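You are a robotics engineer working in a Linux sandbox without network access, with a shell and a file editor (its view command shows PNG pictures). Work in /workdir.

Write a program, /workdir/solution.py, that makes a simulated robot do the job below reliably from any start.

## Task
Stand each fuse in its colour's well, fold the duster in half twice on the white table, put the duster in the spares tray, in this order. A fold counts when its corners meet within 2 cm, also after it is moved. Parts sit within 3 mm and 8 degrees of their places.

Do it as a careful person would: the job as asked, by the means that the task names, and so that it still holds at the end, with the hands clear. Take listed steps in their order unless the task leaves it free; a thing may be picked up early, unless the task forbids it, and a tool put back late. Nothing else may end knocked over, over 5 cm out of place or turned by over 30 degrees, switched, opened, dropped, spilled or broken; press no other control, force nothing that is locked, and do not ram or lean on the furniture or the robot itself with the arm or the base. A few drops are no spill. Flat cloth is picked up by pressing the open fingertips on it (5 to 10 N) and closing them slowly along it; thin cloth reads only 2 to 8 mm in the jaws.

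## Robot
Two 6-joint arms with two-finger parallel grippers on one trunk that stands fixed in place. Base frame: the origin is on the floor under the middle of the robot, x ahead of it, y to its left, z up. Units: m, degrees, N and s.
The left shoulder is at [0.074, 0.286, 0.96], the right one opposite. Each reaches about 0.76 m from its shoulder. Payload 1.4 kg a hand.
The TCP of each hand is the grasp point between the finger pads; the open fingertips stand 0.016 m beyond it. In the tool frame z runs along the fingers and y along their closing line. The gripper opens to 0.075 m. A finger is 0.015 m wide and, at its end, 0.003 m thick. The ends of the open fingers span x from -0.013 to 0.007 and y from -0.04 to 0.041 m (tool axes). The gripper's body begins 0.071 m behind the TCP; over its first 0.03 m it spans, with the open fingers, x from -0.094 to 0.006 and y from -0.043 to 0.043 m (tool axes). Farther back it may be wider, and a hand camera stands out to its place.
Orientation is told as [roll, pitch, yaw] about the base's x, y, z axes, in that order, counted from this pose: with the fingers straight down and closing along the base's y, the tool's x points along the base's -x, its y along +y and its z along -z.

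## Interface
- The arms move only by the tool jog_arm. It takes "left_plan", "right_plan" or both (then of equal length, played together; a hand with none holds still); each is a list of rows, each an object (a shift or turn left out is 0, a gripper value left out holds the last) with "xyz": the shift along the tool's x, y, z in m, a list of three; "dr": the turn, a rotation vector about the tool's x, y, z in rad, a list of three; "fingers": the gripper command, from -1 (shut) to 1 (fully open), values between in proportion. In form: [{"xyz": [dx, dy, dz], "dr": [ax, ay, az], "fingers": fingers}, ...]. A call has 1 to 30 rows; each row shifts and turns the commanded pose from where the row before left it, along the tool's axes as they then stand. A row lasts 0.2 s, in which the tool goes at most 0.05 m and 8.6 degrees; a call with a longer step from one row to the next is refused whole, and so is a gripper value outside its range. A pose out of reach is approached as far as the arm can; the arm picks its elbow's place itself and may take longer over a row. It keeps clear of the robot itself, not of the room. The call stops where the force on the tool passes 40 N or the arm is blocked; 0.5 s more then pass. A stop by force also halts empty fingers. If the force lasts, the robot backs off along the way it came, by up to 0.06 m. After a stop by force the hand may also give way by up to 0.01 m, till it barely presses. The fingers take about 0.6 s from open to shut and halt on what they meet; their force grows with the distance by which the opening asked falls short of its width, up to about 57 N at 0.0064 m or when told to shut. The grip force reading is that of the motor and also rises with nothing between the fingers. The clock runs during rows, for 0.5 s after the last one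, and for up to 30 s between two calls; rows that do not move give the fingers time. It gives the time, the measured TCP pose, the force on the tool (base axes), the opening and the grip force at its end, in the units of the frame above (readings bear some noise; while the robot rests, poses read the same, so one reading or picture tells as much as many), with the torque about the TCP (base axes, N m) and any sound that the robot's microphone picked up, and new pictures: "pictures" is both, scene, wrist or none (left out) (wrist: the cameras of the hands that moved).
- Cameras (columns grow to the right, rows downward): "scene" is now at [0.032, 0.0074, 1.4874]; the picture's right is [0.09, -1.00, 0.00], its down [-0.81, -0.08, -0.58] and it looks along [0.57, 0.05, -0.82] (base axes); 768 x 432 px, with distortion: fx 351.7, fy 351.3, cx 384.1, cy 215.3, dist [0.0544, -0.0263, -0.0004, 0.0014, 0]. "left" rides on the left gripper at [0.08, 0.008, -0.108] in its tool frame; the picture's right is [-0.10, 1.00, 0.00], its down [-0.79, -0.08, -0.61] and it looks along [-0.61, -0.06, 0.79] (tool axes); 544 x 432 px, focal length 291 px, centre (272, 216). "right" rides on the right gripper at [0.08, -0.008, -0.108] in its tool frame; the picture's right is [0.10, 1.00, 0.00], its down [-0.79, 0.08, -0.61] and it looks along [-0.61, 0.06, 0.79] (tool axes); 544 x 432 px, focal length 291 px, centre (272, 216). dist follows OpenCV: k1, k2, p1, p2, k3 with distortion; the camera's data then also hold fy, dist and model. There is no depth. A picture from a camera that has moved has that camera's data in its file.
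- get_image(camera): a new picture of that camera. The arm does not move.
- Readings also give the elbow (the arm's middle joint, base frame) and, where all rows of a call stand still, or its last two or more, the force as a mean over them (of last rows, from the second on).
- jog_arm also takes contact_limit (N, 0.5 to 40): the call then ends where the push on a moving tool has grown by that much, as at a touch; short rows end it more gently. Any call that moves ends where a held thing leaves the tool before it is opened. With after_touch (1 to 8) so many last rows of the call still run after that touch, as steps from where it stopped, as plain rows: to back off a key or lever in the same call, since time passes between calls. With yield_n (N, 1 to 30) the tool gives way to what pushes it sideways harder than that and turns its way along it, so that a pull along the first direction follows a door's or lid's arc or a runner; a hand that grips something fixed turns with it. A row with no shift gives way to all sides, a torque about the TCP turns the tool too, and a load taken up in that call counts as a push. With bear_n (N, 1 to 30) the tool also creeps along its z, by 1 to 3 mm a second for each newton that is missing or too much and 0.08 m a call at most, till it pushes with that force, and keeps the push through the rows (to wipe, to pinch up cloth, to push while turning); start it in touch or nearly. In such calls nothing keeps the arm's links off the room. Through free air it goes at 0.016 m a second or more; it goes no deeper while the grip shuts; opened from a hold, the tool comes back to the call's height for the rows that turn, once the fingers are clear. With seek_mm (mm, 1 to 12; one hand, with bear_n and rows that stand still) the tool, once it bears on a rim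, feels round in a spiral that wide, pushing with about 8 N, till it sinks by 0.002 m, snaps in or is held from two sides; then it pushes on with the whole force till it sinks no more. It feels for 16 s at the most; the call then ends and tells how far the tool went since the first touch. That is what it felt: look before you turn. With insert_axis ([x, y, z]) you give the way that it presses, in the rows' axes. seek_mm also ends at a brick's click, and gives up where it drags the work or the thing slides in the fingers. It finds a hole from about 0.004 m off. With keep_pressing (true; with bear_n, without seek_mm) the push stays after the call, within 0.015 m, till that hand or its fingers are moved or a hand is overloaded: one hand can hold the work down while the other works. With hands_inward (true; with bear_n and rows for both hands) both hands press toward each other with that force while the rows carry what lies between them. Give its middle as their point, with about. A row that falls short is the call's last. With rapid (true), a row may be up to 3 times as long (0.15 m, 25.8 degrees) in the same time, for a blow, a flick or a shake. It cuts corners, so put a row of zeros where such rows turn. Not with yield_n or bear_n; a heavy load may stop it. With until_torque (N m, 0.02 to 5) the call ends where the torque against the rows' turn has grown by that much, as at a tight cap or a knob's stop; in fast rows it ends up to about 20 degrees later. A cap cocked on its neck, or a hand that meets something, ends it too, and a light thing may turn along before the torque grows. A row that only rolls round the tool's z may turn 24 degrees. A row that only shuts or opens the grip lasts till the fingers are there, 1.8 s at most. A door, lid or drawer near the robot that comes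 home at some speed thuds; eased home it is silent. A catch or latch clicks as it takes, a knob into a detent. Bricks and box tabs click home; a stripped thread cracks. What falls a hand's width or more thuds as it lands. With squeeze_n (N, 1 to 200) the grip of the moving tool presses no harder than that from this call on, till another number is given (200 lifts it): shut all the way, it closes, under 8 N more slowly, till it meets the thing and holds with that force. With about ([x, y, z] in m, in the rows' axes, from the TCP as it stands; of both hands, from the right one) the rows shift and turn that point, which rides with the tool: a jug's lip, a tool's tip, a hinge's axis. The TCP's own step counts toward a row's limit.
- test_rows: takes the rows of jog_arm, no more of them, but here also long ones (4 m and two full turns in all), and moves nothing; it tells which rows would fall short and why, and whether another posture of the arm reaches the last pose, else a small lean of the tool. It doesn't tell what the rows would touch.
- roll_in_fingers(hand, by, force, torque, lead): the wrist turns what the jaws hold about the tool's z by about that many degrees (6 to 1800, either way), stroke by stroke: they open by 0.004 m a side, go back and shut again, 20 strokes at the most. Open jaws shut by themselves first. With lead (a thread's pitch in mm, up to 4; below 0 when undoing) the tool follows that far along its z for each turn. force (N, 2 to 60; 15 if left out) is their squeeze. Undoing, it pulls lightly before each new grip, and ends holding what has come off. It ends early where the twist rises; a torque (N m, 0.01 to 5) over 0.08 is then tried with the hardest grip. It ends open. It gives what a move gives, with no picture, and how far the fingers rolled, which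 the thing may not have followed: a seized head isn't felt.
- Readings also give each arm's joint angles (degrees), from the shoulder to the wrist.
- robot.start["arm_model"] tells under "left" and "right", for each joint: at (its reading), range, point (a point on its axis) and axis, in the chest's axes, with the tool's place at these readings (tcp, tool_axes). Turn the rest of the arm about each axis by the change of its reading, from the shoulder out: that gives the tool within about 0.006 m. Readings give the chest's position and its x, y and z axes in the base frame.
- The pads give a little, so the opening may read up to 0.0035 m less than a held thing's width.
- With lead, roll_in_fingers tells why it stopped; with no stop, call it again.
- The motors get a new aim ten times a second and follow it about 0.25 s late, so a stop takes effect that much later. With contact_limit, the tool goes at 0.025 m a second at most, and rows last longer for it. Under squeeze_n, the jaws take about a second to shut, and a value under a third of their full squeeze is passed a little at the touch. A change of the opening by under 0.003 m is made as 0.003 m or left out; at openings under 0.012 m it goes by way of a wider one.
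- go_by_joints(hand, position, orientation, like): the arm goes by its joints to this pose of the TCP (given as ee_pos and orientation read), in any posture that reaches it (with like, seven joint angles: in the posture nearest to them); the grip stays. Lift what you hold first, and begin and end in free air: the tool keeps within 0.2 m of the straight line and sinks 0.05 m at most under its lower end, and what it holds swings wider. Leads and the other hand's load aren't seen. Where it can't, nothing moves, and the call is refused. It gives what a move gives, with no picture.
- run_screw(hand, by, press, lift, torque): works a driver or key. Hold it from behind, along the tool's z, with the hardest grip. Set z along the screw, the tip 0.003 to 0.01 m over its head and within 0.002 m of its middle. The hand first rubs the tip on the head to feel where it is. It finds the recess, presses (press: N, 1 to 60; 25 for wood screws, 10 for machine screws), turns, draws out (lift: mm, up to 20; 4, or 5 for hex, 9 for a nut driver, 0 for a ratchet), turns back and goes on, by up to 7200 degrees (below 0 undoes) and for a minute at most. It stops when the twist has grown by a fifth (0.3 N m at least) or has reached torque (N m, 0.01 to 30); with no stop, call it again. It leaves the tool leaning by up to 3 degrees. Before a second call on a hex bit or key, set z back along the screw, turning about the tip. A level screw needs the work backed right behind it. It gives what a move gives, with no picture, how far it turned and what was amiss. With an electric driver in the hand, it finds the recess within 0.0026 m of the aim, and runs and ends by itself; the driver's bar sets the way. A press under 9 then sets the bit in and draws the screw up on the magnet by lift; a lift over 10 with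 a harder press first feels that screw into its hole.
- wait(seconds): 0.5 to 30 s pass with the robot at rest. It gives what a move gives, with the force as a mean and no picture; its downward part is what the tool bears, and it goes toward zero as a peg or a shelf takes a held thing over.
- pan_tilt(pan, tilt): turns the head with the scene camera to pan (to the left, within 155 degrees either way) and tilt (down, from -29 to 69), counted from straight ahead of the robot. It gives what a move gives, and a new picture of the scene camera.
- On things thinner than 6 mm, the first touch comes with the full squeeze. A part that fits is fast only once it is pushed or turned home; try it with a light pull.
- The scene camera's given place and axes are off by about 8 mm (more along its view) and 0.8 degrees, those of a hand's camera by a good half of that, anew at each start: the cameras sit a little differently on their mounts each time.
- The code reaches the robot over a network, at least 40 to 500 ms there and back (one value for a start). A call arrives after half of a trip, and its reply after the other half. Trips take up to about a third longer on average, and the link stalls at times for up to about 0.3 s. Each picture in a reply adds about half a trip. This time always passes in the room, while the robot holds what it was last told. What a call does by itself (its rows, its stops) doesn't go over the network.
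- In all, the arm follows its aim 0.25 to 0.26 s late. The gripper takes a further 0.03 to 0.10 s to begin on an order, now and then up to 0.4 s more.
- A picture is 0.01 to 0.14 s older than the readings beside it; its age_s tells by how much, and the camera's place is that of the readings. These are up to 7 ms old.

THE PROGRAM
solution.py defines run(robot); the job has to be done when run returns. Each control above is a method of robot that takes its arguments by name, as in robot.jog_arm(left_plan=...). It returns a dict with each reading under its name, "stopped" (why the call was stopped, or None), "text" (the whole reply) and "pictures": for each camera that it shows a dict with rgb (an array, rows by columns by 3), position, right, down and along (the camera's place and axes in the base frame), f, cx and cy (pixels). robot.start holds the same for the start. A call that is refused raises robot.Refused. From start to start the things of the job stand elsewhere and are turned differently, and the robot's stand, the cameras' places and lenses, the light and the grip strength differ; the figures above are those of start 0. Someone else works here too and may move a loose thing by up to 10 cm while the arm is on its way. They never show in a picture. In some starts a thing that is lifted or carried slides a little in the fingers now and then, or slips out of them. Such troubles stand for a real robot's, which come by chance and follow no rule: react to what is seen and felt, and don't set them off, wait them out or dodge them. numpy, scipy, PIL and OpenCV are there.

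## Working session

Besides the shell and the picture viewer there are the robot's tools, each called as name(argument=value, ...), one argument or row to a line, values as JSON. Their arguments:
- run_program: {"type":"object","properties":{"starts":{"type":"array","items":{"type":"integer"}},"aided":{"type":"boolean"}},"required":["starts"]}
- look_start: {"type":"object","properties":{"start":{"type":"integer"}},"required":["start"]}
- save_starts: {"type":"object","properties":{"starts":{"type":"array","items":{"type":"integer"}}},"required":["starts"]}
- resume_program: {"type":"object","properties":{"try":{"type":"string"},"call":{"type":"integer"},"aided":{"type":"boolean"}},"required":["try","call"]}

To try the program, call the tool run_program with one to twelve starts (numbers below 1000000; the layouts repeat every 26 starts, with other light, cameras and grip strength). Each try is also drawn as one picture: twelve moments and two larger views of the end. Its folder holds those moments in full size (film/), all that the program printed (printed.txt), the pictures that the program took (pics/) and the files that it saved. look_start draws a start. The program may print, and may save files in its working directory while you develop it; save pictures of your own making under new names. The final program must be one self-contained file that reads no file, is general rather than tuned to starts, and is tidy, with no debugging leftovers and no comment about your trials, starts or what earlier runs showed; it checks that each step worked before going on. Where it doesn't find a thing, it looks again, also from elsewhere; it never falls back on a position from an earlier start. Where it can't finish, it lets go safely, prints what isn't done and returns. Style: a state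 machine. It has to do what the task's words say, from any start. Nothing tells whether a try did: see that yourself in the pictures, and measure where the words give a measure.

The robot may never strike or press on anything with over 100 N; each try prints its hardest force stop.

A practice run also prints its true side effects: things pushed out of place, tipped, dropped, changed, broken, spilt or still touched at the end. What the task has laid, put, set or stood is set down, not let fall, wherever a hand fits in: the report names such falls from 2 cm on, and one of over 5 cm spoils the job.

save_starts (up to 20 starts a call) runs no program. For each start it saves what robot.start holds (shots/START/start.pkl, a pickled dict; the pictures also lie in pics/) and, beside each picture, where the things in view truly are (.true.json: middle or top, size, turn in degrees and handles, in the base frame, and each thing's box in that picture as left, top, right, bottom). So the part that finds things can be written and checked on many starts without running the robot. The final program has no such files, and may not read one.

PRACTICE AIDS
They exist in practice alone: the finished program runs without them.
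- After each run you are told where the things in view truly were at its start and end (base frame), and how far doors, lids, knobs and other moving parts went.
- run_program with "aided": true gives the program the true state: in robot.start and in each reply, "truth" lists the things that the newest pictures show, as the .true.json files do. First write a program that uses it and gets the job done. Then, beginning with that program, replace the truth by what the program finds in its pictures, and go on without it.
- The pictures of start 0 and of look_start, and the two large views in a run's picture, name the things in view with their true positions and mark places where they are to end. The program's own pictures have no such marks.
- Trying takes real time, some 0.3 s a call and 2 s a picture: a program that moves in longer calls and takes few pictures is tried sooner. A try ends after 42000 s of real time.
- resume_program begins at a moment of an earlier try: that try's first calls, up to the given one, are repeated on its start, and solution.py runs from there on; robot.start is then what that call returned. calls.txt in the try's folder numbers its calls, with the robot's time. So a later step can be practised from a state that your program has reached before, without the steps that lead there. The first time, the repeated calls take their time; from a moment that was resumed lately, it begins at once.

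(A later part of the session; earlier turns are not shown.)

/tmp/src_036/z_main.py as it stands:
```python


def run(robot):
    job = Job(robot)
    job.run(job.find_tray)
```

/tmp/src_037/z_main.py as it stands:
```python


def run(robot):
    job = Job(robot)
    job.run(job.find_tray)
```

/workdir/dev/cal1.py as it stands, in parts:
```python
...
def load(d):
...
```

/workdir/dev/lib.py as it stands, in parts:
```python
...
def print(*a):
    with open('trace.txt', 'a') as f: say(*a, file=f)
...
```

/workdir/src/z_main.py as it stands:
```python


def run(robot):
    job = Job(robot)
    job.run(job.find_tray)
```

```bash
cd /workdir && cat src/c_rig.py && cat src/a_geom.py
```

```text
# ------------------------------------------------------------------------------------ the robot

class ArmModel:
    """Where a hand and its camera truly are, given what the motors read.

    The errors are the six joints' offsets, and the camera's shift and turn on its mount."""
    SPREAD = np.array([0.012] * 3 + [0.03, 0.03, 0.035] + [0.004] * 3 + [0.006] * 3)
    SAG = np.array([0, 0.018, 0.022, 0.03, 0, 0])     # rad per kg m of load on a joint

    def __init__(self, hand, errors=np.zeros(12)):
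        self.hand, self.errors = hand, errors

    def levers(self, position, axes):
        """What each joint's turn does to the tool, and how far each joint sags."""
        _, joints, points = posture(self.hand, position, axes)
        masses = ((0.9, points[2], 2), (0.7, points[3], 3), (0.9, points[4] + 0.06 * axes[:, 2], 6))
        load = sum(mass * (np.cross(place - points, -UP) * joints).sum(1) * (np.arange(6) < after)
                   for mass, place, after in masses)
        return np.cross(joints, position - points), joints, self.SAG * load

    def correction(self, levers):
        shifts, turns, sag = levers
        return (self.errors[:6] + sag) @ shifts, (self.errors[:6] + sag) @ turns

    def true_pose(self, position, axes):
        shift, rotation = self.correction(self.levers(position, axes))
        return position + shift, turn(rotation) @ axes

    def reading_for(self, position, axes):
        reading = position, axes
        for _ in range(2):
            shift, rotation = self.correction(self.levers(*reading))
            reading = position - shift, turn(-rotation) @ axes
        return reading

    def mounted(self, view, axes):
        return view.moved(axes @ self.errors[6:9], axes @ self.errors[9:])

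    def true_view(self, view, position, axes, levers=None):
        levers = self.levers(position, axes) if levers is None else levers
        return self.mounted(view, axes).moved(*self.correction(levers), position)


def calibrate(shots, tips, scene, tray):
    """Fit both arms' errors, the scene camera's and the tray's place to views of the rings.

    shots: (hand, view, TCP as read, axes as read, rings); tips: for each hand, one of its shots
    with the pixels of its open fingertips; scene: (view, rings). Gives the arms' models, the
    scene camera's errors, the tray, and the misfit that is left in the worst view, in pixels."""
    spread = np.concatenate([ArmModel.SPREAD, ArmModel.SPREAD, [0.008] * 3, [0.012] * 3,
                             [0.1, 0.1, 0.1, 10]])
    levers = [ArmModel(hand).levers(position, axes) for hand, _, position, axes, _ in shots]

    def unpack(x):
        return ({'left': ArmModel('left', x[:12]), 'right': ArmModel('right', x[12:24])}, x[24:30],
                Tray(tray.origin + x[30:33], tray.yaw + x[33], tray.order))

    def misfits(x):
        models, head, placed = unpack(x)
        parts = [ring_misfit(models[hand].true_view(view, position, axes, lever), rings, placed)
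                 for (hand, view, position, axes, rings), lever in zip(shots, levers)]
        parts.append(ring_misfit(scene[0].moved(head[:3], head[3:]), scene[1], placed))
        for hand, (view, position, axes, pixels) in tips.items():
            seen = models[hand].mounted(view, axes).project(position + OPEN_APEXES @ axes.T)
            parts.append(3 * (seen - pixels).ravel())
        return parts

    x = np.zeros(len(spread))
    for scale, rounds in ((100, 3), (8, 2), (1.5, 4)):
        x = robust_fit(lambda x: np.concatenate([*misfits(x), x / spread]), x, spread, scale, rounds)
    return *unpack(x), max(np.abs(part).mean() for part in misfits(x)[:len(shots)])


class Rig:
    """The robot, moved and read in the calibrated frame.

    Friction holds each joint back from its command by up to its play. The rig keeps count of this
    slack and takes it up wherever a joint has to turn round."""
    PLAY = np.radians([0.2, 0.75, 0.58, 0.6, 0.35, 0.35])

    def __init__(self, robot):
        self.robot, self.reply = robot, robot.start
        self.models = {hand: ArmModel(hand) for hand in HANDS}
        self.head_errors = np.zeros(6)
        self.aim = {hand: (self.reading(hand), np.zeros(6)) for hand in HANDS}

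    def reading(self, hand):
        return np.array(self.reply[hand + '_ee_pos']), axes_of(*self.reply[hand + '_orientation'])

    def pose(self, hand):
        return self.models[hand].true_pose(*self.reading(hand))

    def fingertips(self, hand):
        position, axes = self.pose(hand)
        return position + axes @ FINGERTIPS

    def opening(self, hand):
        return self.reply[hand + '_grip_width']

    def picture(self, camera):
        """A new picture, with the camera's place as the robot tells it."""
        reply = self.robot.get_image(camera=camera)
        self.reply = {**self.reply, **reply}
        return View(reply['pictures'][camera])

    def look(self, camera):
        view = self.picture(camera)
        if camera == 'scene':
            return view.moved(self.head_errors[:3], self.head_errors[3:])
        return self.models[camera].true_view(view, *self.reading(camera))

    def jog(self, plans, **options):
        """Play rows; tells whether all of them ran."""
        for first in range(0, len(next(iter(plans.values()))), 30):
            rows = {hand + '_plan': plan[first:first + 30] for hand, plan in plans.items()}
            self.reply = self.robot.jog_arm(**rows, **options)
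            cut = bool(self.reply['stopped']) or 'out of reach' in self.reply['text']
            if cut or 'bear_n' in options:
                self.aim.update({hand: (self.reading(hand), np.zeros(6)) for hand in plans})
            if cut:
                return False
        return True

    def rows(self, hand, poses):
        """The rows that lead a hand through poses (as read), from the first of them on."""
        angles = np.radians([posture(hand, *pose)[0] for pose in poses])
        aim, slack = self.aim[hand]
        slack = np.clip(slack + np.radians(posture(hand, *aim)[0]) - angles[0], -self.PLAY, self.PLAY)
        rows, sent = [], None
        for pose, change in zip(poses, np.diff(angles, axis=0, prepend=angles[:1])):
            slack = np.clip(slack + np.clip(8 * change, -self.PLAY, self.PLAY), -self.PLAY, self.PLAY)
            command = jointed(hand, *pose, slack)
            if sent:
                rows.append({'xyz': ((command[0] - sent[0]) @ sent[1]).tolist(),
                             'dr': (turn_between(sent[1], command[1]) @ sent[1]).tolist()})
            sent = command
        self.aim[hand] = poses[-1], slack
        return rows

    def move(self, routes, step=0.034, opening=None, onward=False, **options):
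        """Lead hands through poses, leg by leg together; tells whether they got through.

        A move starts from where a hand is, which takes out what it missed by; or, onward, from
        where it was last sent, which keeps the pull or push that it has. The jaws take on an
        opening at the start, or one for each leg."""
        paths = {hand: [self.aim[hand][0] if onward else self.reading(hand)] for hand in routes}
        first_rows = [0]
        for leg in zip(*routes.values()):
            ways = {}
            for hand, pose in zip(routes, leg):
                start, goal = paths[hand][-1], self.models[hand].reading_for(*pose)
                ways[hand] = start, goal[0] - start[0], turn_between(start[1], goal[1])
            count = 1 + int(max(max(np.linalg.norm(shift) / step, np.linalg.norm(rotation) / 0.11)
                                for _, shift, rotation in ways.values()))
            first_rows.append(first_rows[-1] + count)
            for hand, (start, shift, rotation) in ways.items():
                paths[hand] += [(start[0] + share * shift, turn(share * rotation) @ start[1])
                                for share in np.arange(1, count + 1) / count]
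        plans = {hand: self.rows(hand, path) for hand, path in paths.items()}
        if opening is not None:
            for plan in plans.values():
                for row, width in zip(first_rows, np.atleast_1d(opening)):
                    plan[row]['fingers'] = fingers(width)
        return self.jog(plans, **options)

    def shift(self, hand, by, **options):
        position, axes = self.pose(hand)
        return self.move({hand: [(position + by, axes)]}, **options)

    def arrive(self, goals, within=0.002, passes=3):
        """Lower hands onto poses; tells whether they are now that near.

        Every joint comes from the side that it would go on from, so that a hand stays true
        further down. A hand that misses comes again, with the miss taken off."""
        for _ in range(passes):
            routes = {}
            for hand, goal in goals.items():
                shifts, turns, _ = self.models[hand].levers(*goal)
                rates = np.linalg.solve(np.hstack([shifts, turns]).T, [*-UP, 0, 0, 0])
                routes[hand] = [jointed(hand, *goal, np.where(rates < -0.1, 2, -2) * self.PLAY), goal]
            if not self.move(routes, step=0.006):
                return False
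            misses = {hand: self.pose(hand)[0] - goal[0] for hand, goal in goals.items()}
            note('   arrive', {hand: 1e3 * miss for hand, miss in misses.items()},
                 [np.degrees(turn_between(self.pose(h)[1], goals[h][1])).round(1) for h in goals])
            goals = {hand: goal for hand, goal in goals.items()
                     if np.linalg.norm(misses[hand] * [1, 1, 0.4]) > within
                     or np.linalg.norm(turn_between(self.pose(hand)[1], goal[1])) > 0.02}
            if not goals:
                return True
        return False

    def route(self, hand, position, axes, level):
        """Poses that lead up to a level, across, and down to a pose, all within reach."""
        start, first = self.pose(hand)
        rotation = turn_between(first, axes)
        count = 1 + int(max(gap(start, position) / 0.06, np.linalg.norm(rotation) / 0.3))
        way = []
        for share in np.linspace(0, 1, count + 1):
            point = start + share * (position - start)
            way.append(within_reach(hand, at_level(point, max(point[2], level)),
                                    turn(share * rotation) @ first))
        if start[2] > level - 0.01:
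            way.pop(0)
        if position[2] >= level:
            way.pop()
        return way + [(position, axes)]

    def travel(self, goals, level, **options):
        """Take hands to poses through free air, no lower on the way than a level."""
        routes = {hand: self.route(hand, *goal, level) for hand, goal in goals.items()}
        legs = max(len(route) for route in routes.values())
        return self.move({hand: route + route[-1:] * (legs - len(route))
                          for hand, route in routes.items()}, **options)

    def press(self, spots, force):
        """Press fingertips on spots (point, axes); gives how much higher they rest, or None."""
        above = {hand: tips_at(point + 0.016 * UP, axes) for hand, (point, axes) in spots.items()}
        self.move({hand: [pose] for hand, pose in above.items()}, step=0.02)
        self.arrive(above, passes=2)
        if any(np.linalg.norm(self.pose(hand)[0] - above[hand][0]) > 0.01 for hand in spots):
            return None
        rises = dict.fromkeys(spots, 0.0)
        for _ in range(3):
            self.move({hand: [pressing(hand, point + rises[hand] * UP, axes, force)]
                       for hand, (point, axes) in spots.items()}, step=0.006, onward=True)
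            before, rises = rises, {hand: self.fingertips(hand)[2] - spots[hand][0][2] for hand in spots}
            note('   pressed', {h: (np.round(1e3 * (self.fingertips(h) - spots[h][0]), 1),
                                    self.reply[h + '_wrist_force'][2]) for h in spots})
            if all(abs(rises[hand] - before[hand]) < 0.003 for hand in spots):
                break
        return rises

    def grip(self, hands, opening, **options):
        self.jog({hand: [{'fingers': fingers(opening)}] for hand in hands}, **options)


def jointed(hand, position, axes, changes):
    """A pose after small changes (rad) of the joints."""
    _, joints, points = posture(hand, position, axes)
    return position + changes @ np.cross(joints, position - points), turn(changes @ joints) @ axes


def pressing(hand, point, axes, force):
    """The pose to ask for, so that the soft joints press the fingertips straight down on a point."""
    position, _ = tips_at(point, axes)
    _, joints, points = posture(hand, position, axes)
    torques = np.cross(joints, point - points) @ (-force * UP)
    return jointed(hand, position, axes, torques / JOINT_STIFFNESS)


def fingers(opening):
    return float(np.clip(2 * opening / FULL_OPENING - 1, -1, 1))


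def within_reach(hand, position, axes):
    """This pose, or else the nearest one within reach that is leaned outward or lies higher."""
    side = np.cross(unit(flat(position - ARM_BASE[hand])), UP)
    options = sorted(itertools.product(range(0, 61, 4), (0, 0.02, 0.04, 0.06, 0.08)),
                     key=lambda option: option[0] + 300 * option[1])
    for lean, rise in options:
        pose = position + rise * UP, turn(np.radians(lean) * side) @ axes
        if reachable(hand, *pose, elbow=30):
            return pose
    return position, axes


def viewpoint(hand, target, axes, distance, lowest, slant=17):
    """A pose, near these axes, whose camera sees a target at a slant (degrees) to the fingers."""
    sight = CAMERA_IN_TOOL + distance * toward(90 + slant)[[0, 2, 1]]
    side = np.cross(unit(flat(target - ARM_BASE[hand])), UP)
    for lean in sorted(range(-12, 70, 3), key=abs):
        leaned = turn(np.radians(lean) * side) @ axes
        position = target - leaned @ sight
        position[2] = max(position[2], lowest)
        if reachable(hand, position, leaned):
            return position, leaned
    return None


"""Stand the fuses in their wells, fold the duster twice and lay it in the spares tray.

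The job is a state machine (class Job, at the end). Both arms and all three cameras are first
calibrated against the coloured rings of the wells, so that everything afterwards is measured
and commanded in one frame, which is the base frame as far as it can be told.
"""
import collections
import copy
import itertools

import cv2
import numpy as np
from scipy import ndimage
from scipy.spatial.transform import Rotation

HANDS = ('left', 'right')
SIDE = {'left': 1, 'right': -1}
COLOURS = ('green', 'red', 'blue', 'yellow', 'white')
UP = np.array([0.0, 0.0, 1.0])

# The robot (m).
ARM_BASE = {'left': np.array([0.06, 0.3, 0.96]), 'right': np.array([0.06, -0.3, 0.96])}
SHOULDER_OFFSET, UPPER_ARM, FOREARM, WRIST_LINK = 0.02, 0.264, 0.2523, 0.0735
ELBOW_STRAIGHT = 13.76                        # the elbow's reading when the arm is straight
WRIST_IN_TOOL = np.array([-0.044, 0.0, -0.167])
CAMERA_IN_TOOL = np.array([0.08, 0.0, -0.108])
FINGERTIPS = np.array([0.002, 0.0, 0.016])
OPEN_APEXES = np.array([[0.0046, -0.0398, 0.0158], [0.0046, 0.0398, 0.0158]])  # as the camera sees
FULL_OPENING = 0.075
JOINT_STIFFNESS = np.array([80.0, 80, 80, 40, 10, 10])      # N m per rad
STAND_FRONT, STAND_TOP = 0.175, 0.92          # the plate that carries the arms

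# The things (m).
FUSE_LENGTH, FUSE_CAP, FUSE_BEVEL = 0.058, 0.014, 0.0003
FUSE_RADIUS, FUSE_BODY, FUSE_DOT = 0.011, 0.0108, 0.005     # radii of caps, body and coloured dot
RING_RADIUS, WELL_RADIUS, WELL_PITCH = 0.0211, 0.012, 0.051
WELL_TOP, WELL_FLOOR = 0.0222, 0.004          # over the table
TRAY_FRONT, TRAY_BACK, TRAY_HALF_WIDTH, TRAY_HEIGHT = -0.033, 0.287, 0.128, 0.03  # from the wells
TRAY_BAY = 0.158                              # from the wells to the middle of the duster's bay
BAY_HALF, BAY_FLOOR = 0.123, 0.004
DUSTER_SIDE, LAYER = 0.37, 0.002


class Trouble(Exception):
    """A step that cannot be finished."""


# ---------------------------------------------------------------------------------- geometry

def unit(v):
    v = np.asarray(v, float)
    return v / max(np.linalg.norm(v), 1e-12)


def flat(v):
    return np.asarray(v, float) * [1, 1, 0]


def gap(a, b):
    """The level distance between two points."""
    return float(np.linalg.norm(flat(a) - flat(b)))


def at_level(p, z):
    return np.array([p[0], p[1], z])


def toward(degrees):
    return np.array([np.cos(np.radians(degrees)), np.sin(np.radians(degrees)), 0.0])


def heading(v):
    return float(np.degrees(np.arctan2(v[1], v[0])))


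def wrapped(degrees, period=360):
    return (degrees + period / 2) % period - period / 2


def turn(vector):
    return Rotation.from_rotvec(vector).as_matrix()


def turn_between(start, end):
    """The rotation vector, in base axes, that takes one set of axes to another."""
    return Rotation.from_matrix(end @ start.T).as_rotvec()


def axes_of(roll, pitch, yaw):
    return Rotation.from_euler('xyz', [roll, pitch, yaw], degrees=True).as_matrix() * [-1, 1, -1]


def tool(yaw, lean=0.0, bearing=None):
    """Tool axes, fingers down and turned by yaw, then leaned to point toward the bearing."""
    bearing = yaw if bearing is None else bearing
    return turn(-np.radians(lean) * toward(bearing + 90)) @ axes_of(0, 0, yaw)


def stance(yaw, lean, tilt):
    """Tool axes that are leaned to point ahead, with the wrist then tilted over to the left."""
    return turn(-np.radians(tilt) * toward(yaw)) @ tool(yaw, lean)


def tips_at(point, axes):
    """The pose that has the fingertips at a point."""
    return point - axes @ FINGERTIPS, axes


def posture(hand, position, axes):
    """Joint angles (degrees), joint axes and points on them for a TCP pose."""
    wrist = position + axes @ WRIST_IN_TOOL
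    out = unit(flat(wrist - ARM_BASE[hand]))
    side = np.cross(UP, out)
    link = unit(axes[:, 2] - side * (axes[:, 2] @ side))
    shoulder = ARM_BASE[hand] + SHOULDER_OFFSET * out
    knuckle = wrist - WRIST_LINK * link
    span = knuckle - shoulder
    cosine = (span @ span - UPPER_ARM ** 2 - FOREARM ** 2) / (2 * UPPER_ARM * FOREARM)
    bend = np.arccos(np.clip(cosine, -1, 1))
    lift = np.arctan2(span @ out, span[2]) - np.arctan2(FOREARM * np.sin(bend),
                                                       UPPER_ARM + FOREARM * np.cos(bend))
    elbow = shoulder + UPPER_ARM * (np.sin(lift) * out + np.cos(lift) * UP)
    pitch = np.arctan2(link @ out, link[2]) % (2 * np.pi) - lift - bend
    across = np.cross(side, link)
    roll = np.arctan2(np.cross(across, axes[:, 0]) @ axes[:, 2], across @ axes[:, 0])
    angles = np.degrees([np.arctan2(out[1], out[0]), lift, bend, pitch,
                         np.arcsin(axes[:, 2] @ side), roll])
    angles[2:4] += [ELBOW_STRAIGHT, -ELBOW_STRAIGHT]
    return (angles, np.array([UP, side, side, side, -across, axes[:, 2]]),
            np.array([ARM_BASE[hand], shoulder, elbow, knuckle, wrist, wrist]))


def reachable(hand, position, axes, elbow=38):
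    """Whether the arm takes this pose with its joints off their ends, and clear of its stand."""
    q = posture(hand, position, axes)[0]
    if not (q[1] < 110 and elbow < q[2] < 166 and abs(q[3]) < 83 and abs(q[4]) < 75
            and abs(q[5]) < 112):
        return False
    body = [CAMERA_IN_TOOL] + [[x, y, -0.085] for x in (-0.075, -0.01) for y in (-0.04, 0.04)]
    points = position + np.array(body) @ axes.T
    return bool(np.all((points[:, 0] > STAND_FRONT + 0.03) | (points[:, 2] > STAND_TOP + 0.03)))


class View:
    """A picture with its camera's pose and lens."""

    def __init__(self, picture):
        self.rgb, self.edges = picture['rgb'], None
        self.position = np.array(picture['position'], float)
        u, _, vt = np.linalg.svd(np.array([picture[k] for k in ('right', 'down', 'along')]).T)
        self.axes = u @ vt
        self.focal = np.array([picture['f'], picture.get('fy', picture['f'])])
        self.centre = np.array([picture['cx'], picture['cy']]) - 0.5
        self.dist = np.array(picture.get('dist', np.zeros(5)), float)

    def moved(self, shift, rotation, pivot=None):
        pivot = self.position if pivot is None else pivot
        other, matrix = copy.copy(self), turn(rotation)
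        other.position = pivot + shift + matrix @ (self.position - pivot)
        other.axes = matrix @ self.axes
        return other

    def distorted(self, n):
        k1, k2, p1, p2, k3 = self.dist
        x, y = n[..., 0], n[..., 1]
        r2 = np.minimum(x * x + y * y, 2.0)
        gain = 1 + r2 * (k1 + r2 * (k2 + r2 * k3))
        return np.stack([x * gain + 2 * p1 * x * y + p2 * (r2 + 2 * x * x),
                         y * gain + 2 * p2 * x * y + p1 * (r2 + 2 * y * y)], -1)

    def project(self, points):
        local = (np.asarray(points) - self.position) @ self.axes
        n = local[..., :2] / np.maximum(local[..., 2:], 1e-3)
        return (self.distorted(n) if self.dist.any() else n) * self.focal + self.centre

    def rays(self, pixels):
        n = seen = (np.asarray(pixels, float) - self.centre) / self.focal
        for _ in range(5 if self.dist.any() else 0):
            n = n + seen - self.distorted(n)
        return np.concatenate([n, np.ones_like(n[..., :1])], -1) @ self.axes.T

    def on_level(self, pixels, z):
        rays = self.rays(pixels)
        return self.position + rays * (z - self.position[2]) / np.minimum(rays[..., 2:], -1e-3)

    def shows(self, points, margin=0):
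        pixels, size = self.project(points), np.array(self.rgb.shape[1::-1])
        return np.all((pixels >= margin) & (pixels <= size - 1 - margin), -1)

    def sample(self, points, image=None):
        """The picture's values (or those of an image of its size) at some points in space."""
        pixels = self.project(points).astype(np.float32)
        grid = pixels.reshape(1, -1, 2) if pixels.ndim < 3 else pixels
        values = cv2.remap(self.rgb if image is None else image, grid, None, cv2.INTER_LINEAR,
                           borderMode=cv2.BORDER_REPLICATE)
        return values.reshape(pixels.shape[:-1] + values.shape[2:])


class Plan:
    """A level grid of points, onto which pictures are laid to be seen from straight above."""

    def __init__(self, middle, half, cell):
        self.cell, self.origin = cell, np.asarray(middle, float) - [half, half, 0]
        steps = np.arange(int(round(2 * half / cell)) + 1)
        self.points = self.point(np.stack(np.meshgrid(steps, steps), -1))

    def point(self, cells):
        cells = np.asarray(cells, float)
        return self.origin + self.cell * np.concatenate([cells, 0 * cells[..., :1]], -1)

    def cells(self, points):
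        return (np.asarray(points) - self.origin)[..., :2] / self.cell


class Frame:
    """A place with a heading; points are told by how far ahead, to the left and up they lie."""

    def __init__(self, origin, yaw):
        self.origin, self.yaw = np.asarray(origin, float), float(yaw)

    def point(self, depth, left, height=0.0):
        return self.origin + depth * toward(self.yaw) + left * toward(self.yaw + 90) + height * UP

    def local(self, points):
        offset = np.asarray(points) - self.origin
        return offset @ toward(self.yaw), offset @ toward(self.yaw + 90)


class Tray(Frame):
    """The spares tray, placed by its middle well; heights count from the table."""

    def __init__(self, origin, yaw, order):
        super().__init__(origin, yaw)
        self.order, self.table = list(order), self.origin[2] - WELL_TOP

    def point(self, depth, left, height=0.0):
        return super().point(depth, left, height - WELL_TOP)

    def well(self, colour):
        return self.point(0, WELL_PITCH * (2 - self.order.index(colour)), WELL_TOP)

    def clearance(self, points):
        """How far points lie outside the tray's outline (below zero: inside)."""
        depth, left = self.local(points)
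        return np.maximum(np.maximum(TRAY_FRONT - depth, depth - TRAY_BACK),
                          np.abs(left) - TRAY_HALF_WIDTH)
```

```bash
cd /workdir && cat dev/build.py && cat dev/at.py && ls dev
```

```text
"""build.py [final] | [resume=RUN:CALL] [start=state] [stop=state] [extra=file]"""
import sys,glob,re,ast,pickle
opt=dict((a.split('=',1)+[''])[:2] for a in sys.argv[1:])
parts=[open(f).read() for f in sorted(glob.glob('/workdir/src/[a-y]_*.py'))]
src=''.join(parts)
if 'final' in opt:
    src+=open('/workdir/src/z_main.py').read()
    drop=set()
    for n in ast.walk(ast.parse(src)):
        if isinstance(n,ast.Expr) and isinstance(n.value,ast.Call) and getattr(n.value.func,'id','')=='note': drop|=set(range(n.lineno,n.end_lineno+1))
    src=''.join(l for i,l in enumerate(src.splitlines(True),1) if i not in drop)
else:
    if 'extra' in opt: src+=''.join('\n'+open('/workdir/dev/'+f+'.py').read() for f in opt['extra'].split(','))
    blobs={}
    for item in filter(None,opt.get('resume','').split(',')):
        r,c=item.split(':'); d=(glob.glob(f'/workdir/runs/{r}') or glob.glob(f'/workdir/runs/{r}*'))[0]
        rows=[l.split() for l in open(d+'/states.txt')]
        row=[x for x in rows if (x[0]==c or x[1]==c)][-1 if c.isdigit() else 0]; call=int(row[0])
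        L=pickle.load(open(d+'/log.pkl','rb')); call=max([k for k in L if k<=call and 'clock' in L[k][2]] or [call]); key=L[call][2]['clock'] if call in L else float(row[3])
        blobs[key]=(call,row[2]); print('resume',d[9:],'call',call,row[1])
    src+=open('/workdir/dev/wrap.py').read()+f"\nRESUME={blobs!r}\nSTART_STATE={opt.get('start')!r}\nSTOP_STATE={opt.get('stop')!r}\nVARIANT={opt.get('v')!r}\n"
compile(src,'solution.py','exec'); open('/workdir/solution.py','w').write(src); print(len(src.splitlines()),'lines')
"""at.py RUN 'regex' offsets(comma, in pictures before(-)/after(+) the line) cols scale crop starts..."""
import sys,re,cv2,numpy as np
run,pat,offs,cols,scale,crop,*starts=sys.argv[1:]; cols=int(cols); scale=float(scale); ims=[]
nth=0
if '@' in pat: pat,nth=pat.split('@'); nth=int(nth)
for s in starts:
    d=f'/workdir/runs/{int(run):03d}_start{s}'; L=open(d+'/trace.txt').read().split('\n')
    hits=[i for i,l in enumerate(L) if re.search(pat,l)]
    if len(hits)<=(nth if nth>=0 else -nth-1): continue
    i=hits[nth]; pics=[(j,*re.match(r'\s*#(\d+) pic (\w)',l).groups()) for j,l in enumerate(L) if re.match(r'\s*#\d+ pic',l)]
    for o in map(int,offs.split(',')):
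        c=[p for p in pics if p[0]<i] if o<0 else [p for p in pics if p[0]>i]
        try: _,n,cam=c[o if o<0 else o-1]
        except IndexError: continue
        im=cv2.imread(f'{d}/p{int(n):03d}{cam}.png')
        if crop!='-': x0,y0,x1,y1=map(int,crop.split(',')); im=im[y0:y1,x0:x1]
        if cam!='s': im=im[::-1,::-1]
        im=cv2.resize(im,None,fx=scale,fy=scale,interpolation=cv2.INTER_CUBIC if scale>1 else cv2.INTER_AREA); cv2.putText(im,f'{s}:{n}{cam}',(2,12),0,0.45,(255,0,0),1); ims.append(im)
h,w=max(i.shape[0] for i in ims),max(i.shape[1] for i in ims); out=np.zeros((h*-(-len(ims)//cols),w*cols,3),np.uint8)
for k,im in enumerate(ims): out[k//cols*h:k//cols*h+im.shape[0],k%cols*w:k%cols*w+im.shape[1]]=im
cv2.imwrite('/tmp/a.png',out); print(out.shape)
at.py
balls.py
base0.py
build.py
cal1.py
cal2.py
cal3.py
cal4.py
calls.py
cmp.sh
e1.py
e2.py
e3.py
e4.py
e5.py
ed.py
grid.py
lib.py
mock.py
mos.py
off.py
plan2.py
show.sh
sum.py
t1.py
t2.py
t3.py
t4.py
t5.py
t6.py
t7.py
t8.py
t_held.py
trays.pkl
w1.py
wrap.py
x0.py
x1.py
x10.py
x2.py
x3.py
x4.py
x5.py
x6.py
x7.py
x8.py
x9.py
y0.py
y1.py
y2.py
y3.py
y4.py
ytr.py
```

```bash
cd /workdir && python dev/sum.py 37; python dev/sum.py 38; cat dev/wrap.py; ls runs/037_start71 | head -30; ls runs/037_start71/film
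```

```text
53 heap 2.4/2.4 flat 1.8/1.2 flat 1.8/1.8 STRIP 207x384 L(34,6,3) R(36,7,11) 1.8 7.2 
      SQ 217x180 0(34,14,-1) 1(61,-14,29) 2(52,-44,46) top54 =82
55 heap 2.3/2.6 flat 1.8/1.8 STRIP 190x383 L(0,1,11) R(8,12,9) 2.6 4.4 
      SQ 196x193 0(-2,6,7) 1(19,29,3) 2(28,13,10) top25 =35 11.4 
      SQ 201x198 0(2,7,7) 1(24,16,2) 2(25,-8,7) top41 =28
56 heap 3.1/2.6 flat 1.8/1.3 STRIP 193x378 L(1,5,22) R(14,12,8) 2.6 3.1 
      SQ 210x188 0(4,4,11) 1(19,16,1) 2(18,14,9) top24 =25
57 heap 2.3/5.3 flat 1.7/1.7 STRIP 198x390 L(34,-11,22) R(16,12,8) 2.3 2.6 
      SQ 211x192 0(27,20,4) 1(25,15,5) 2(40,9,7) top37 =42
58 heap 3.4/2 flat 1.7/1.7 STRIP 189x378 L(-3,0,19) R(12,8,8) 2.4 6.1 
      SQ 203x188 0(-2,-3,1) 1(17,22,-8) 2(15,8,2) top23 =32 3.4 
      SQ 198x205 0(-3,1,3) 1(16,14,-4) 2(6,-12,-2) top52 =28
61 heap 2.5/2.7 flat 1.7/1.7 STRIP 207x386 L(38,8,6) R(33,5,10) 1.9 6.3 
      SQ 216x187 0(39,12,1) 1(66,-18,2) 2(16,10,15) top28 =68
63 heap 2.5/2.4 flat 2/1.8 STRIP 188x383 L(-3,20,23) R(7,17,9) 2.7 4.9 !#178 
      SQ 209x189 0(20,20,0) 1(18,25,0) 2(36,21,15) top41 =44 5.5 
      SQ 199x201 0(17,17,0) 1(17,20,1) 2(-9,-23,7) top35 =51
64 heap 2.4/2.4 flat 1.8/1.4 STRIP 189x381 L(21,9,3) R(17,8,8) 2.2 4.2 
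      SQ 204x190 0(10,10,2) 1(26,10,3) 2(23,1,7) top21 =27 6.1 
      SQ 203x211 0(2,-1,4) 1(24,-10,4) 2(10,-39,6) top30 =41
66 heap 2/2.4 flat 1.7/1.7 STRIP 186x385 L(16,9,-5) R(7,13,9) 2.4 6.1 
      SQ 197x190 0(7,10,-3) 1(5,15,-2) 2(8,1,3) top22 =15 
      SQ 197x190 0(7,10,-3) 1(5,15,-2) 2(8,1,3) top22 =15 11.1 
      SQ 192x199 0(7,8,0) 1(11,13,-2) 2(6,-16,5) top44 =30
70 heap 2.7/2.3 flat 1.8/1.4 STRIP 188x373 L(5,2,22) R(12,9,8) 2.5 1.3 STRIP 187x370 L(0,4,1) R(24,152,33) 1.6 STRIP 187x368 L(4,9,1) R(29,132,32) STRIP 186x370 L(5,8,1) R(46,125,32) 2 STRIP 186x370 L(6,10,1) R(29,133,35) 1.8 STRIP 186x372 L(6,11,1) R(41,125,31) 2 STRIP 186x371 L(9,14,1) R(31,138,35)
71 heap 2.7/3.8 flat 1.9/1.1 flat 1.9/1.5 flat 1.9/1.5 STRIP 190x386 L(0,5,2) R(1,13,8) 2.3 7.2 
      SQ 200x192 0(1,5,1) 1(4,6,3) 2(10,-2,6) top18 =12 1.9 
      SQ 201x206 0(0,4,2) 1(6,8,2) 2(-20,-54,0) top28 =68
75 heap heap 2.4/2.4 flat 0/1.9 flat 0/1.9 flat 0/1.9 flat flat flat flat
79 heap heap 2.5/4.8 flat 1.9/1.7 STRIP 191x383 L(-7,8,12) R(6,8,10) 2.3 6.1 !#131 
      SQ 193x193 0(-4,5,3) 1(1,12,1) 2(4,-7,7) top22 =20 
      SQ 192x192 0(-4,5,3) 1(2,12,1) 2(4,-8,7) top22 =21 
      SQ 192x192 0(-4,5,3) 1(2,12,1) 2(4,-8,7) top22 =21
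87 heap heap 2.4/6.5 flat 4.4/1.4 STRIP 180x384 L(12,-3,10) R(23,-9,11) !#89 !#93 STRIP 134x225 L(12,-3,10) R(23,-9,11)
90 heap heap 1.9/3.5 flat 1.8/1.4 STRIP 187x381 L(4,4,0) R(7,14,7) 1.7 7.7 
      SQ 187x190 0(3,8,-1) 1(-2,13,-4) 2(137,-126,-4) top45 =197 5 
      SQ 187x194 0(3,5,-1) 1(-3,7,1) 2(95,-110,-3) top43 =153
101 heap 2.4/2.6 flat 1.8/2 STRIP 182x381 L(6,-1,8) R(-25,5,7) 1.8 4.8 
      SQ 213x191 0(-40,-2,0) 1(-34,8,0) 2(3,5,11) top21 =45 2.8 
      SQ 205x203 0(-39,-9,0) 1(-36,-3,0) 2(-18,-39,10) top35 =45
107 heap 2.6/2.2 flat 1.9/1.4 STRIP 186x380 L(3,6,17) R(13,10,11) 1.4 7.2 
      SQ 192x188 0(0,9,2) 1(12,14,2) 2(146,-124,7) top45 =198 3.5 
      SQ 190x193 0(-1,3,7) 1(1,8,3) 2(132,-64,-15) top41 =151
109 heap 2.3/3 flat 1.9/1.5 STRIP 188x377 L(-1,1,14) R(5,5,10) 1.9 3.4 
      SQ 195x193 0(-2,2,3) 1(8,-21,8) 2(91,-131,3) top36 =162 
      SQ 196x199 0(0,3,3) 1(6,-21,8) 2(75,-140,3) top35 =162 3.4 
      SQ 188x217 0(-1,-1,3) 1(5,-35,4) 2(71,-151,7) top36 =167
115 heap 2.3/3.6 flat 1.7/1.7 STRIP 187x381 L(1,6,15) R(5,5,10) 2 STRIP 188x380 L(-1,9,1) R(-25,-20,14) 1.7 6.6 
      SQ 194x191 0(-3,9,2) 1(9,16,3) 2(155,-110,9) top46 =197 
      SQ 193x193 0(-4,9,2) 1(5,20,3) 2(168,-83,6) top40 =195 4.6 
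      SQ 186x181 0(-3,5,6) 1(-1,11,3) 2(141,-60,-24) top51 =161
122 heap 3.1/4.1 flat 1.8/1.4 STRIP 189x377 L(0,6,22) R(13,8,8) 1.3 7.9 
      SQ 205x188 0(1,4,10) 1(26,9,5) 2(101,-135,10) top36 =171 5.6 
      SQ 187x200 0(9,6,14) 1(14,19,-3) 2(106,-20,-22) top47 =110
130 heap 2.1/2.1 flat 1.7/1.9 STRIP 190x376 L(-8,1,2) R(1,10,8) 2.3 6.5 
      SQ 188x187 0(-8,-1,2) 1(-4,0,4) 2(42,-112,23) top30 =124 
      SQ 189x187 0(-8,0,2) 1(-4,0,4) 2(10,-116,11) top31 =118 
      SQ 188x186 0(-9,2,2) 1(-4,0,4) 2(0,-113,9) top31 =115
134 heap heap 2.6/2.2 flat 1.9/1.9 STRIP 179x377 L(3,-11,34) R(-2,8,10) 2.2 11.2 !#128 
      SQ 204x189 0(-36,0,1) 1(-30,-4,7) 2(-19,-23,12) top33 =37 !#138 11.2 
      SQ 195x204 0(-21,-15,17) 1(-24,-48,21) 2(-18,-69,19) top44 =74
136 heap 2.6/2.4 flat 1.8/1.9 STRIP 190x380 L(1,10,22) R(6,8,8) 2.5 4.4 
      SQ 196x188 0(-1,7,1) 1(5,7,3) 2(21,0,7) top23 =24 
      SQ 196x188 0(-1,7,1) 1(5,7,3) 2(21,0,7) top23 =24 
      SQ 198x192 0(1,6,1) 1(7,3,3) 2(20,-8,8) top23 =24
144 heap 2.2/3.2 flat 1.8/1.6 STRIP 189x383 L(1,2,15) R(3,8,9) 2 6.4 
      SQ 191x191 0(-1,2,2) 1(-5,-16,3) 2(116,-134,10) top41 =180 3.6 
      SQ 182x187 0(-1,-1,7) 1(-3,-2,9) 2(137,-66,-14) top47 =156


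# ---- development wrapper
import pickle, base64, time, zlib, traceback
np.set_printoptions(precision=4, suppress=True, linewidth=200)
def _fmt(a):
    if isinstance(a, (float, np.floating)): return '%.4g' % a
    if isinstance(a, np.ndarray): return '[' + ' '.join(_fmt(x) if a.ndim > 1 else '%g' % round(float(x), 4) for x in a) + ']'
    if isinstance(a, dict): return '{' + ', '.join(f'{k}: {_fmt(v)}' for k, v in a.items()) + '}'
    if isinstance(a, (list, tuple)): return '(' + ', '.join(_fmt(v) for v in a) + ')'
    return str(a)
def note(*a):
    with open('trace.txt', 'a') as f: f.write(' '.join(_fmt(x) for x in a) + '\n')
TRUTH = {}
def truth_note(b):
    t = TRUTH['duster']; c = np.array(t['own_corners']); M = np.array([toward(b), toward(b + 90), UP])
    rel = lambda i, j: np.round(1e3 * M @ (c[i] - c[j])).astype(int)
    note('TRUTH', np.round(1e3 * (c - [0, 0, 0.74])).astype(int), 'top', round(1e3 * (t.get('top_z') - 0.74)), '| 0-3', rel(0, 3), '1-2', rel(1, 2), '2-3', rel(2, 3), 'spread', round(1e3 * max(np.linalg.norm(a - b) for a in c for b in c)))
def peek(job, cams):
    for c in cams: job.rig.look(c)
    return ''
class Spy:
    def __init__(s, robot, n=0):
        s._r, s.n, s.start, s.Refused, s.log, s.rig = robot, n, robot.start, robot.Refused, {}, None
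        for t in robot.start.get('truth') or []: TRUTH[t['name']] = t
    def __getattr__(s, name):
        def call(**kw):
            s.n += 1
            r = getattr(s._r, name)(**kw)
            for c, p in (r.get('pictures') or {}).items(): cv2.imwrite(f'p{s.n:03d}{c[0]}.png', p['rgb'][:, :, ::-1]); note(f'  #{s.n} pic {c}')
            for t in r.get('truth') or []:
                TRUTH[t['name']] = t
                if t['name'] == 'duster' and s.job.place: truth_note(s.job.place.yaw if s.job.folds else s.job.bench.yaw)
            s.log[s.n] = (name, kw, {k: ({c: {a: b for a, b in p.items() if a != 'rgb'} for c, p in v.items()} if k == 'pictures' else v) for k, v in r.items()})
            extra = [l[:170] for l in r['text'].split('\n') if l and not any(l.startswith(k) for k in ('clock', 'left_', 'right_', 'chest', 'head', 'left joints', 'right joints'))]
            if name == 'jog_arm' and extra: note(f'  #{s.n} !', *extra)
            return r
        return call
def run(robot):
    call, blob = RESUME[min(RESUME, key=lambda t: abs(t - robot.start['clock']))] if RESUME else (0, '')
    spy = Spy(robot, call); job = spy.job = Job(spy); state = 'find_tray'
    if 'TABLE' in globals():
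        import os, re
        m = re.search(r'start(\d+)', os.getcwd()); v = TABLE[int(m[1]) // 26 % len(TABLE) if m else int(os.environ.get('V', 0))]; globals().update(v); note('variant', v)
    if RESUME:
        state, saved, rig = _load(blob)
        job.__dict__.update(saved); job.rig.__dict__.update(rig)
    state = START_STATE or state
    def traced(f):
        def g():
            note(f"#{spy.n} t={job.rig.reply['clock']:.0f} {f.__name__}")
            with open('states.txt', 'a') as out: out.write(f'{spy.n} {f.__name__} ' + _dump((f.__name__, {k: v for k, v in job.__dict__.items() if k != 'rig' and not callable(v)}, {k: v for k, v in job.rig.__dict__.items() if k not in ('robot', 'reply')})) + f" {job.rig.reply['clock']}\n")
            if f.__name__ == STOP_STATE: return None
            nxt = f()
            return nxt and traced(nxt)
        return g
    try: job.run(traced(getattr(job, state)))
    except Exception as e: note(traceback.format_exc()); print('CRASH', repr(e)[:200])
    finally: pickle.dump(spy.log, open('log.pkl', 'wb'))
import io
class _P(pickle.Pickler):
    def persistent_id(s, o):
        return o.__name__ if isinstance(o, type) and globals().get(o.__name__) is o and o.__module__ == Job.__module__ else None
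    def reducer_override(s, o):
        return NotImplemented
class _U(pickle.Unpickler):
    def persistent_load(s, name): return globals()[name]
def _dump(x):
    b = io.BytesIO(); _P(b, 2).dump(x); return base64.b64encode(zlib.compress(b.getvalue())).decode()
def _load(text): return _U(io.BytesIO(zlib.decompress(base64.b64decode(text)))).load()
calls.txt
film
film.png
log.pkl
p003s.png
p004s.png
p006r.png
p008r.png
p010r.png
p012r.png
p014r.png
p016r.png
p018r.png
p020l.png
p022l.png
p024l.png
p026l.png
p028l.png
p029s.png
p031l.png
p032r.png
p049s.png
p051l.png
p052r.png
p063s.png
p065l.png
p066r.png
p078s.png
p080l.png
p081r.png
00_0s.png
01_22s.png
02_53s.png
03_75s.png
04_104s.png
05_124s.png
06_143s.png
07_178s.png
08_222s.png
09_264s.png
10_316s.png
11_364s.png
```

View /workdir/runs/037_start71/film.png

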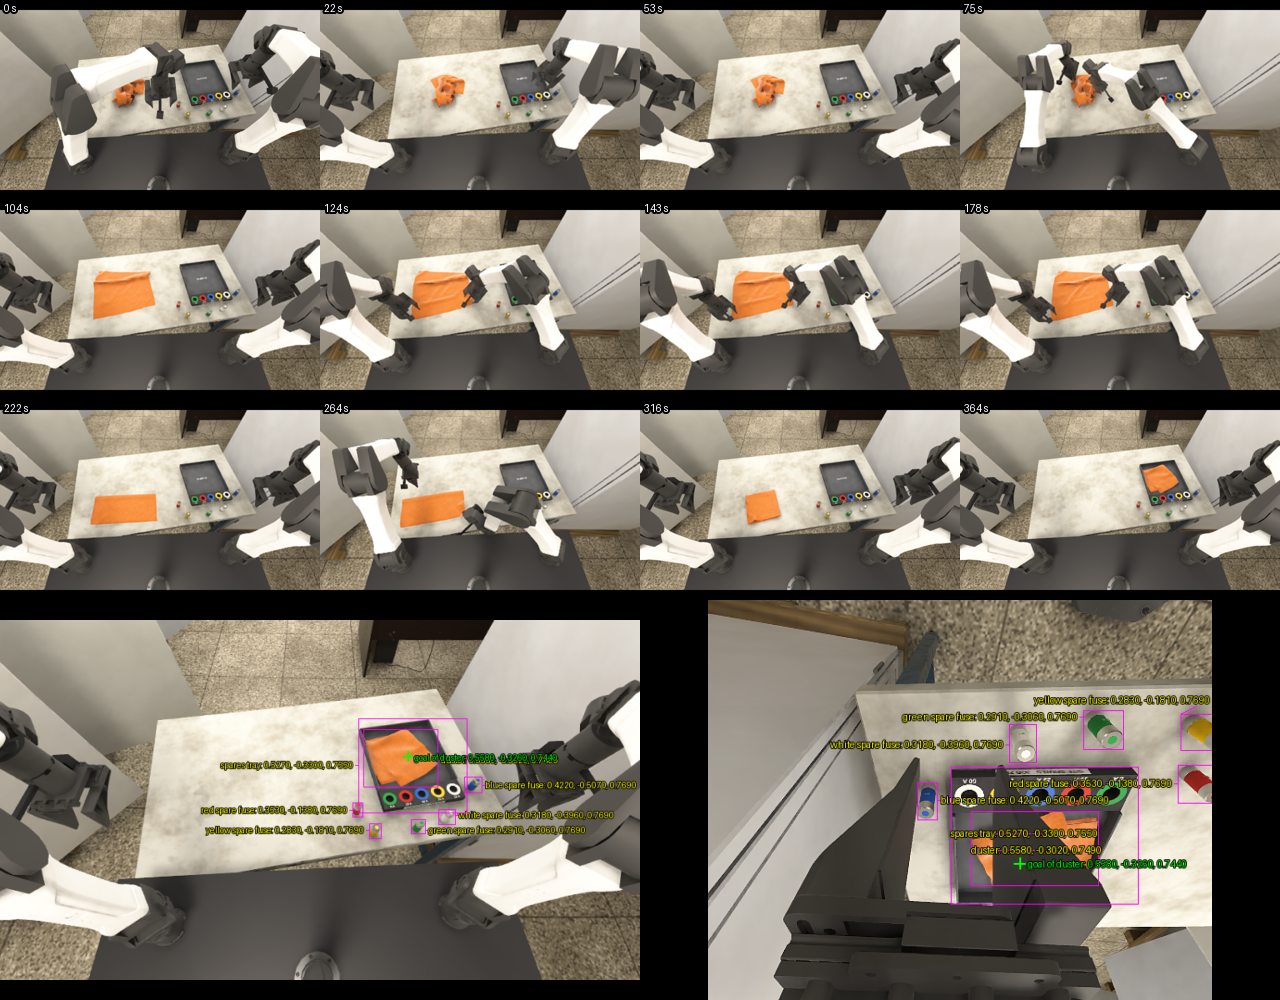

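```bash
cd /workdir && cat shots/0/pics/*scene*.true.json | python -c "
import json,sys
for t in json.load(sys.stdin): print(json.dumps(t)[:900])" | grep -i -E "duster|tray|table"
```

```text
(no output)
```

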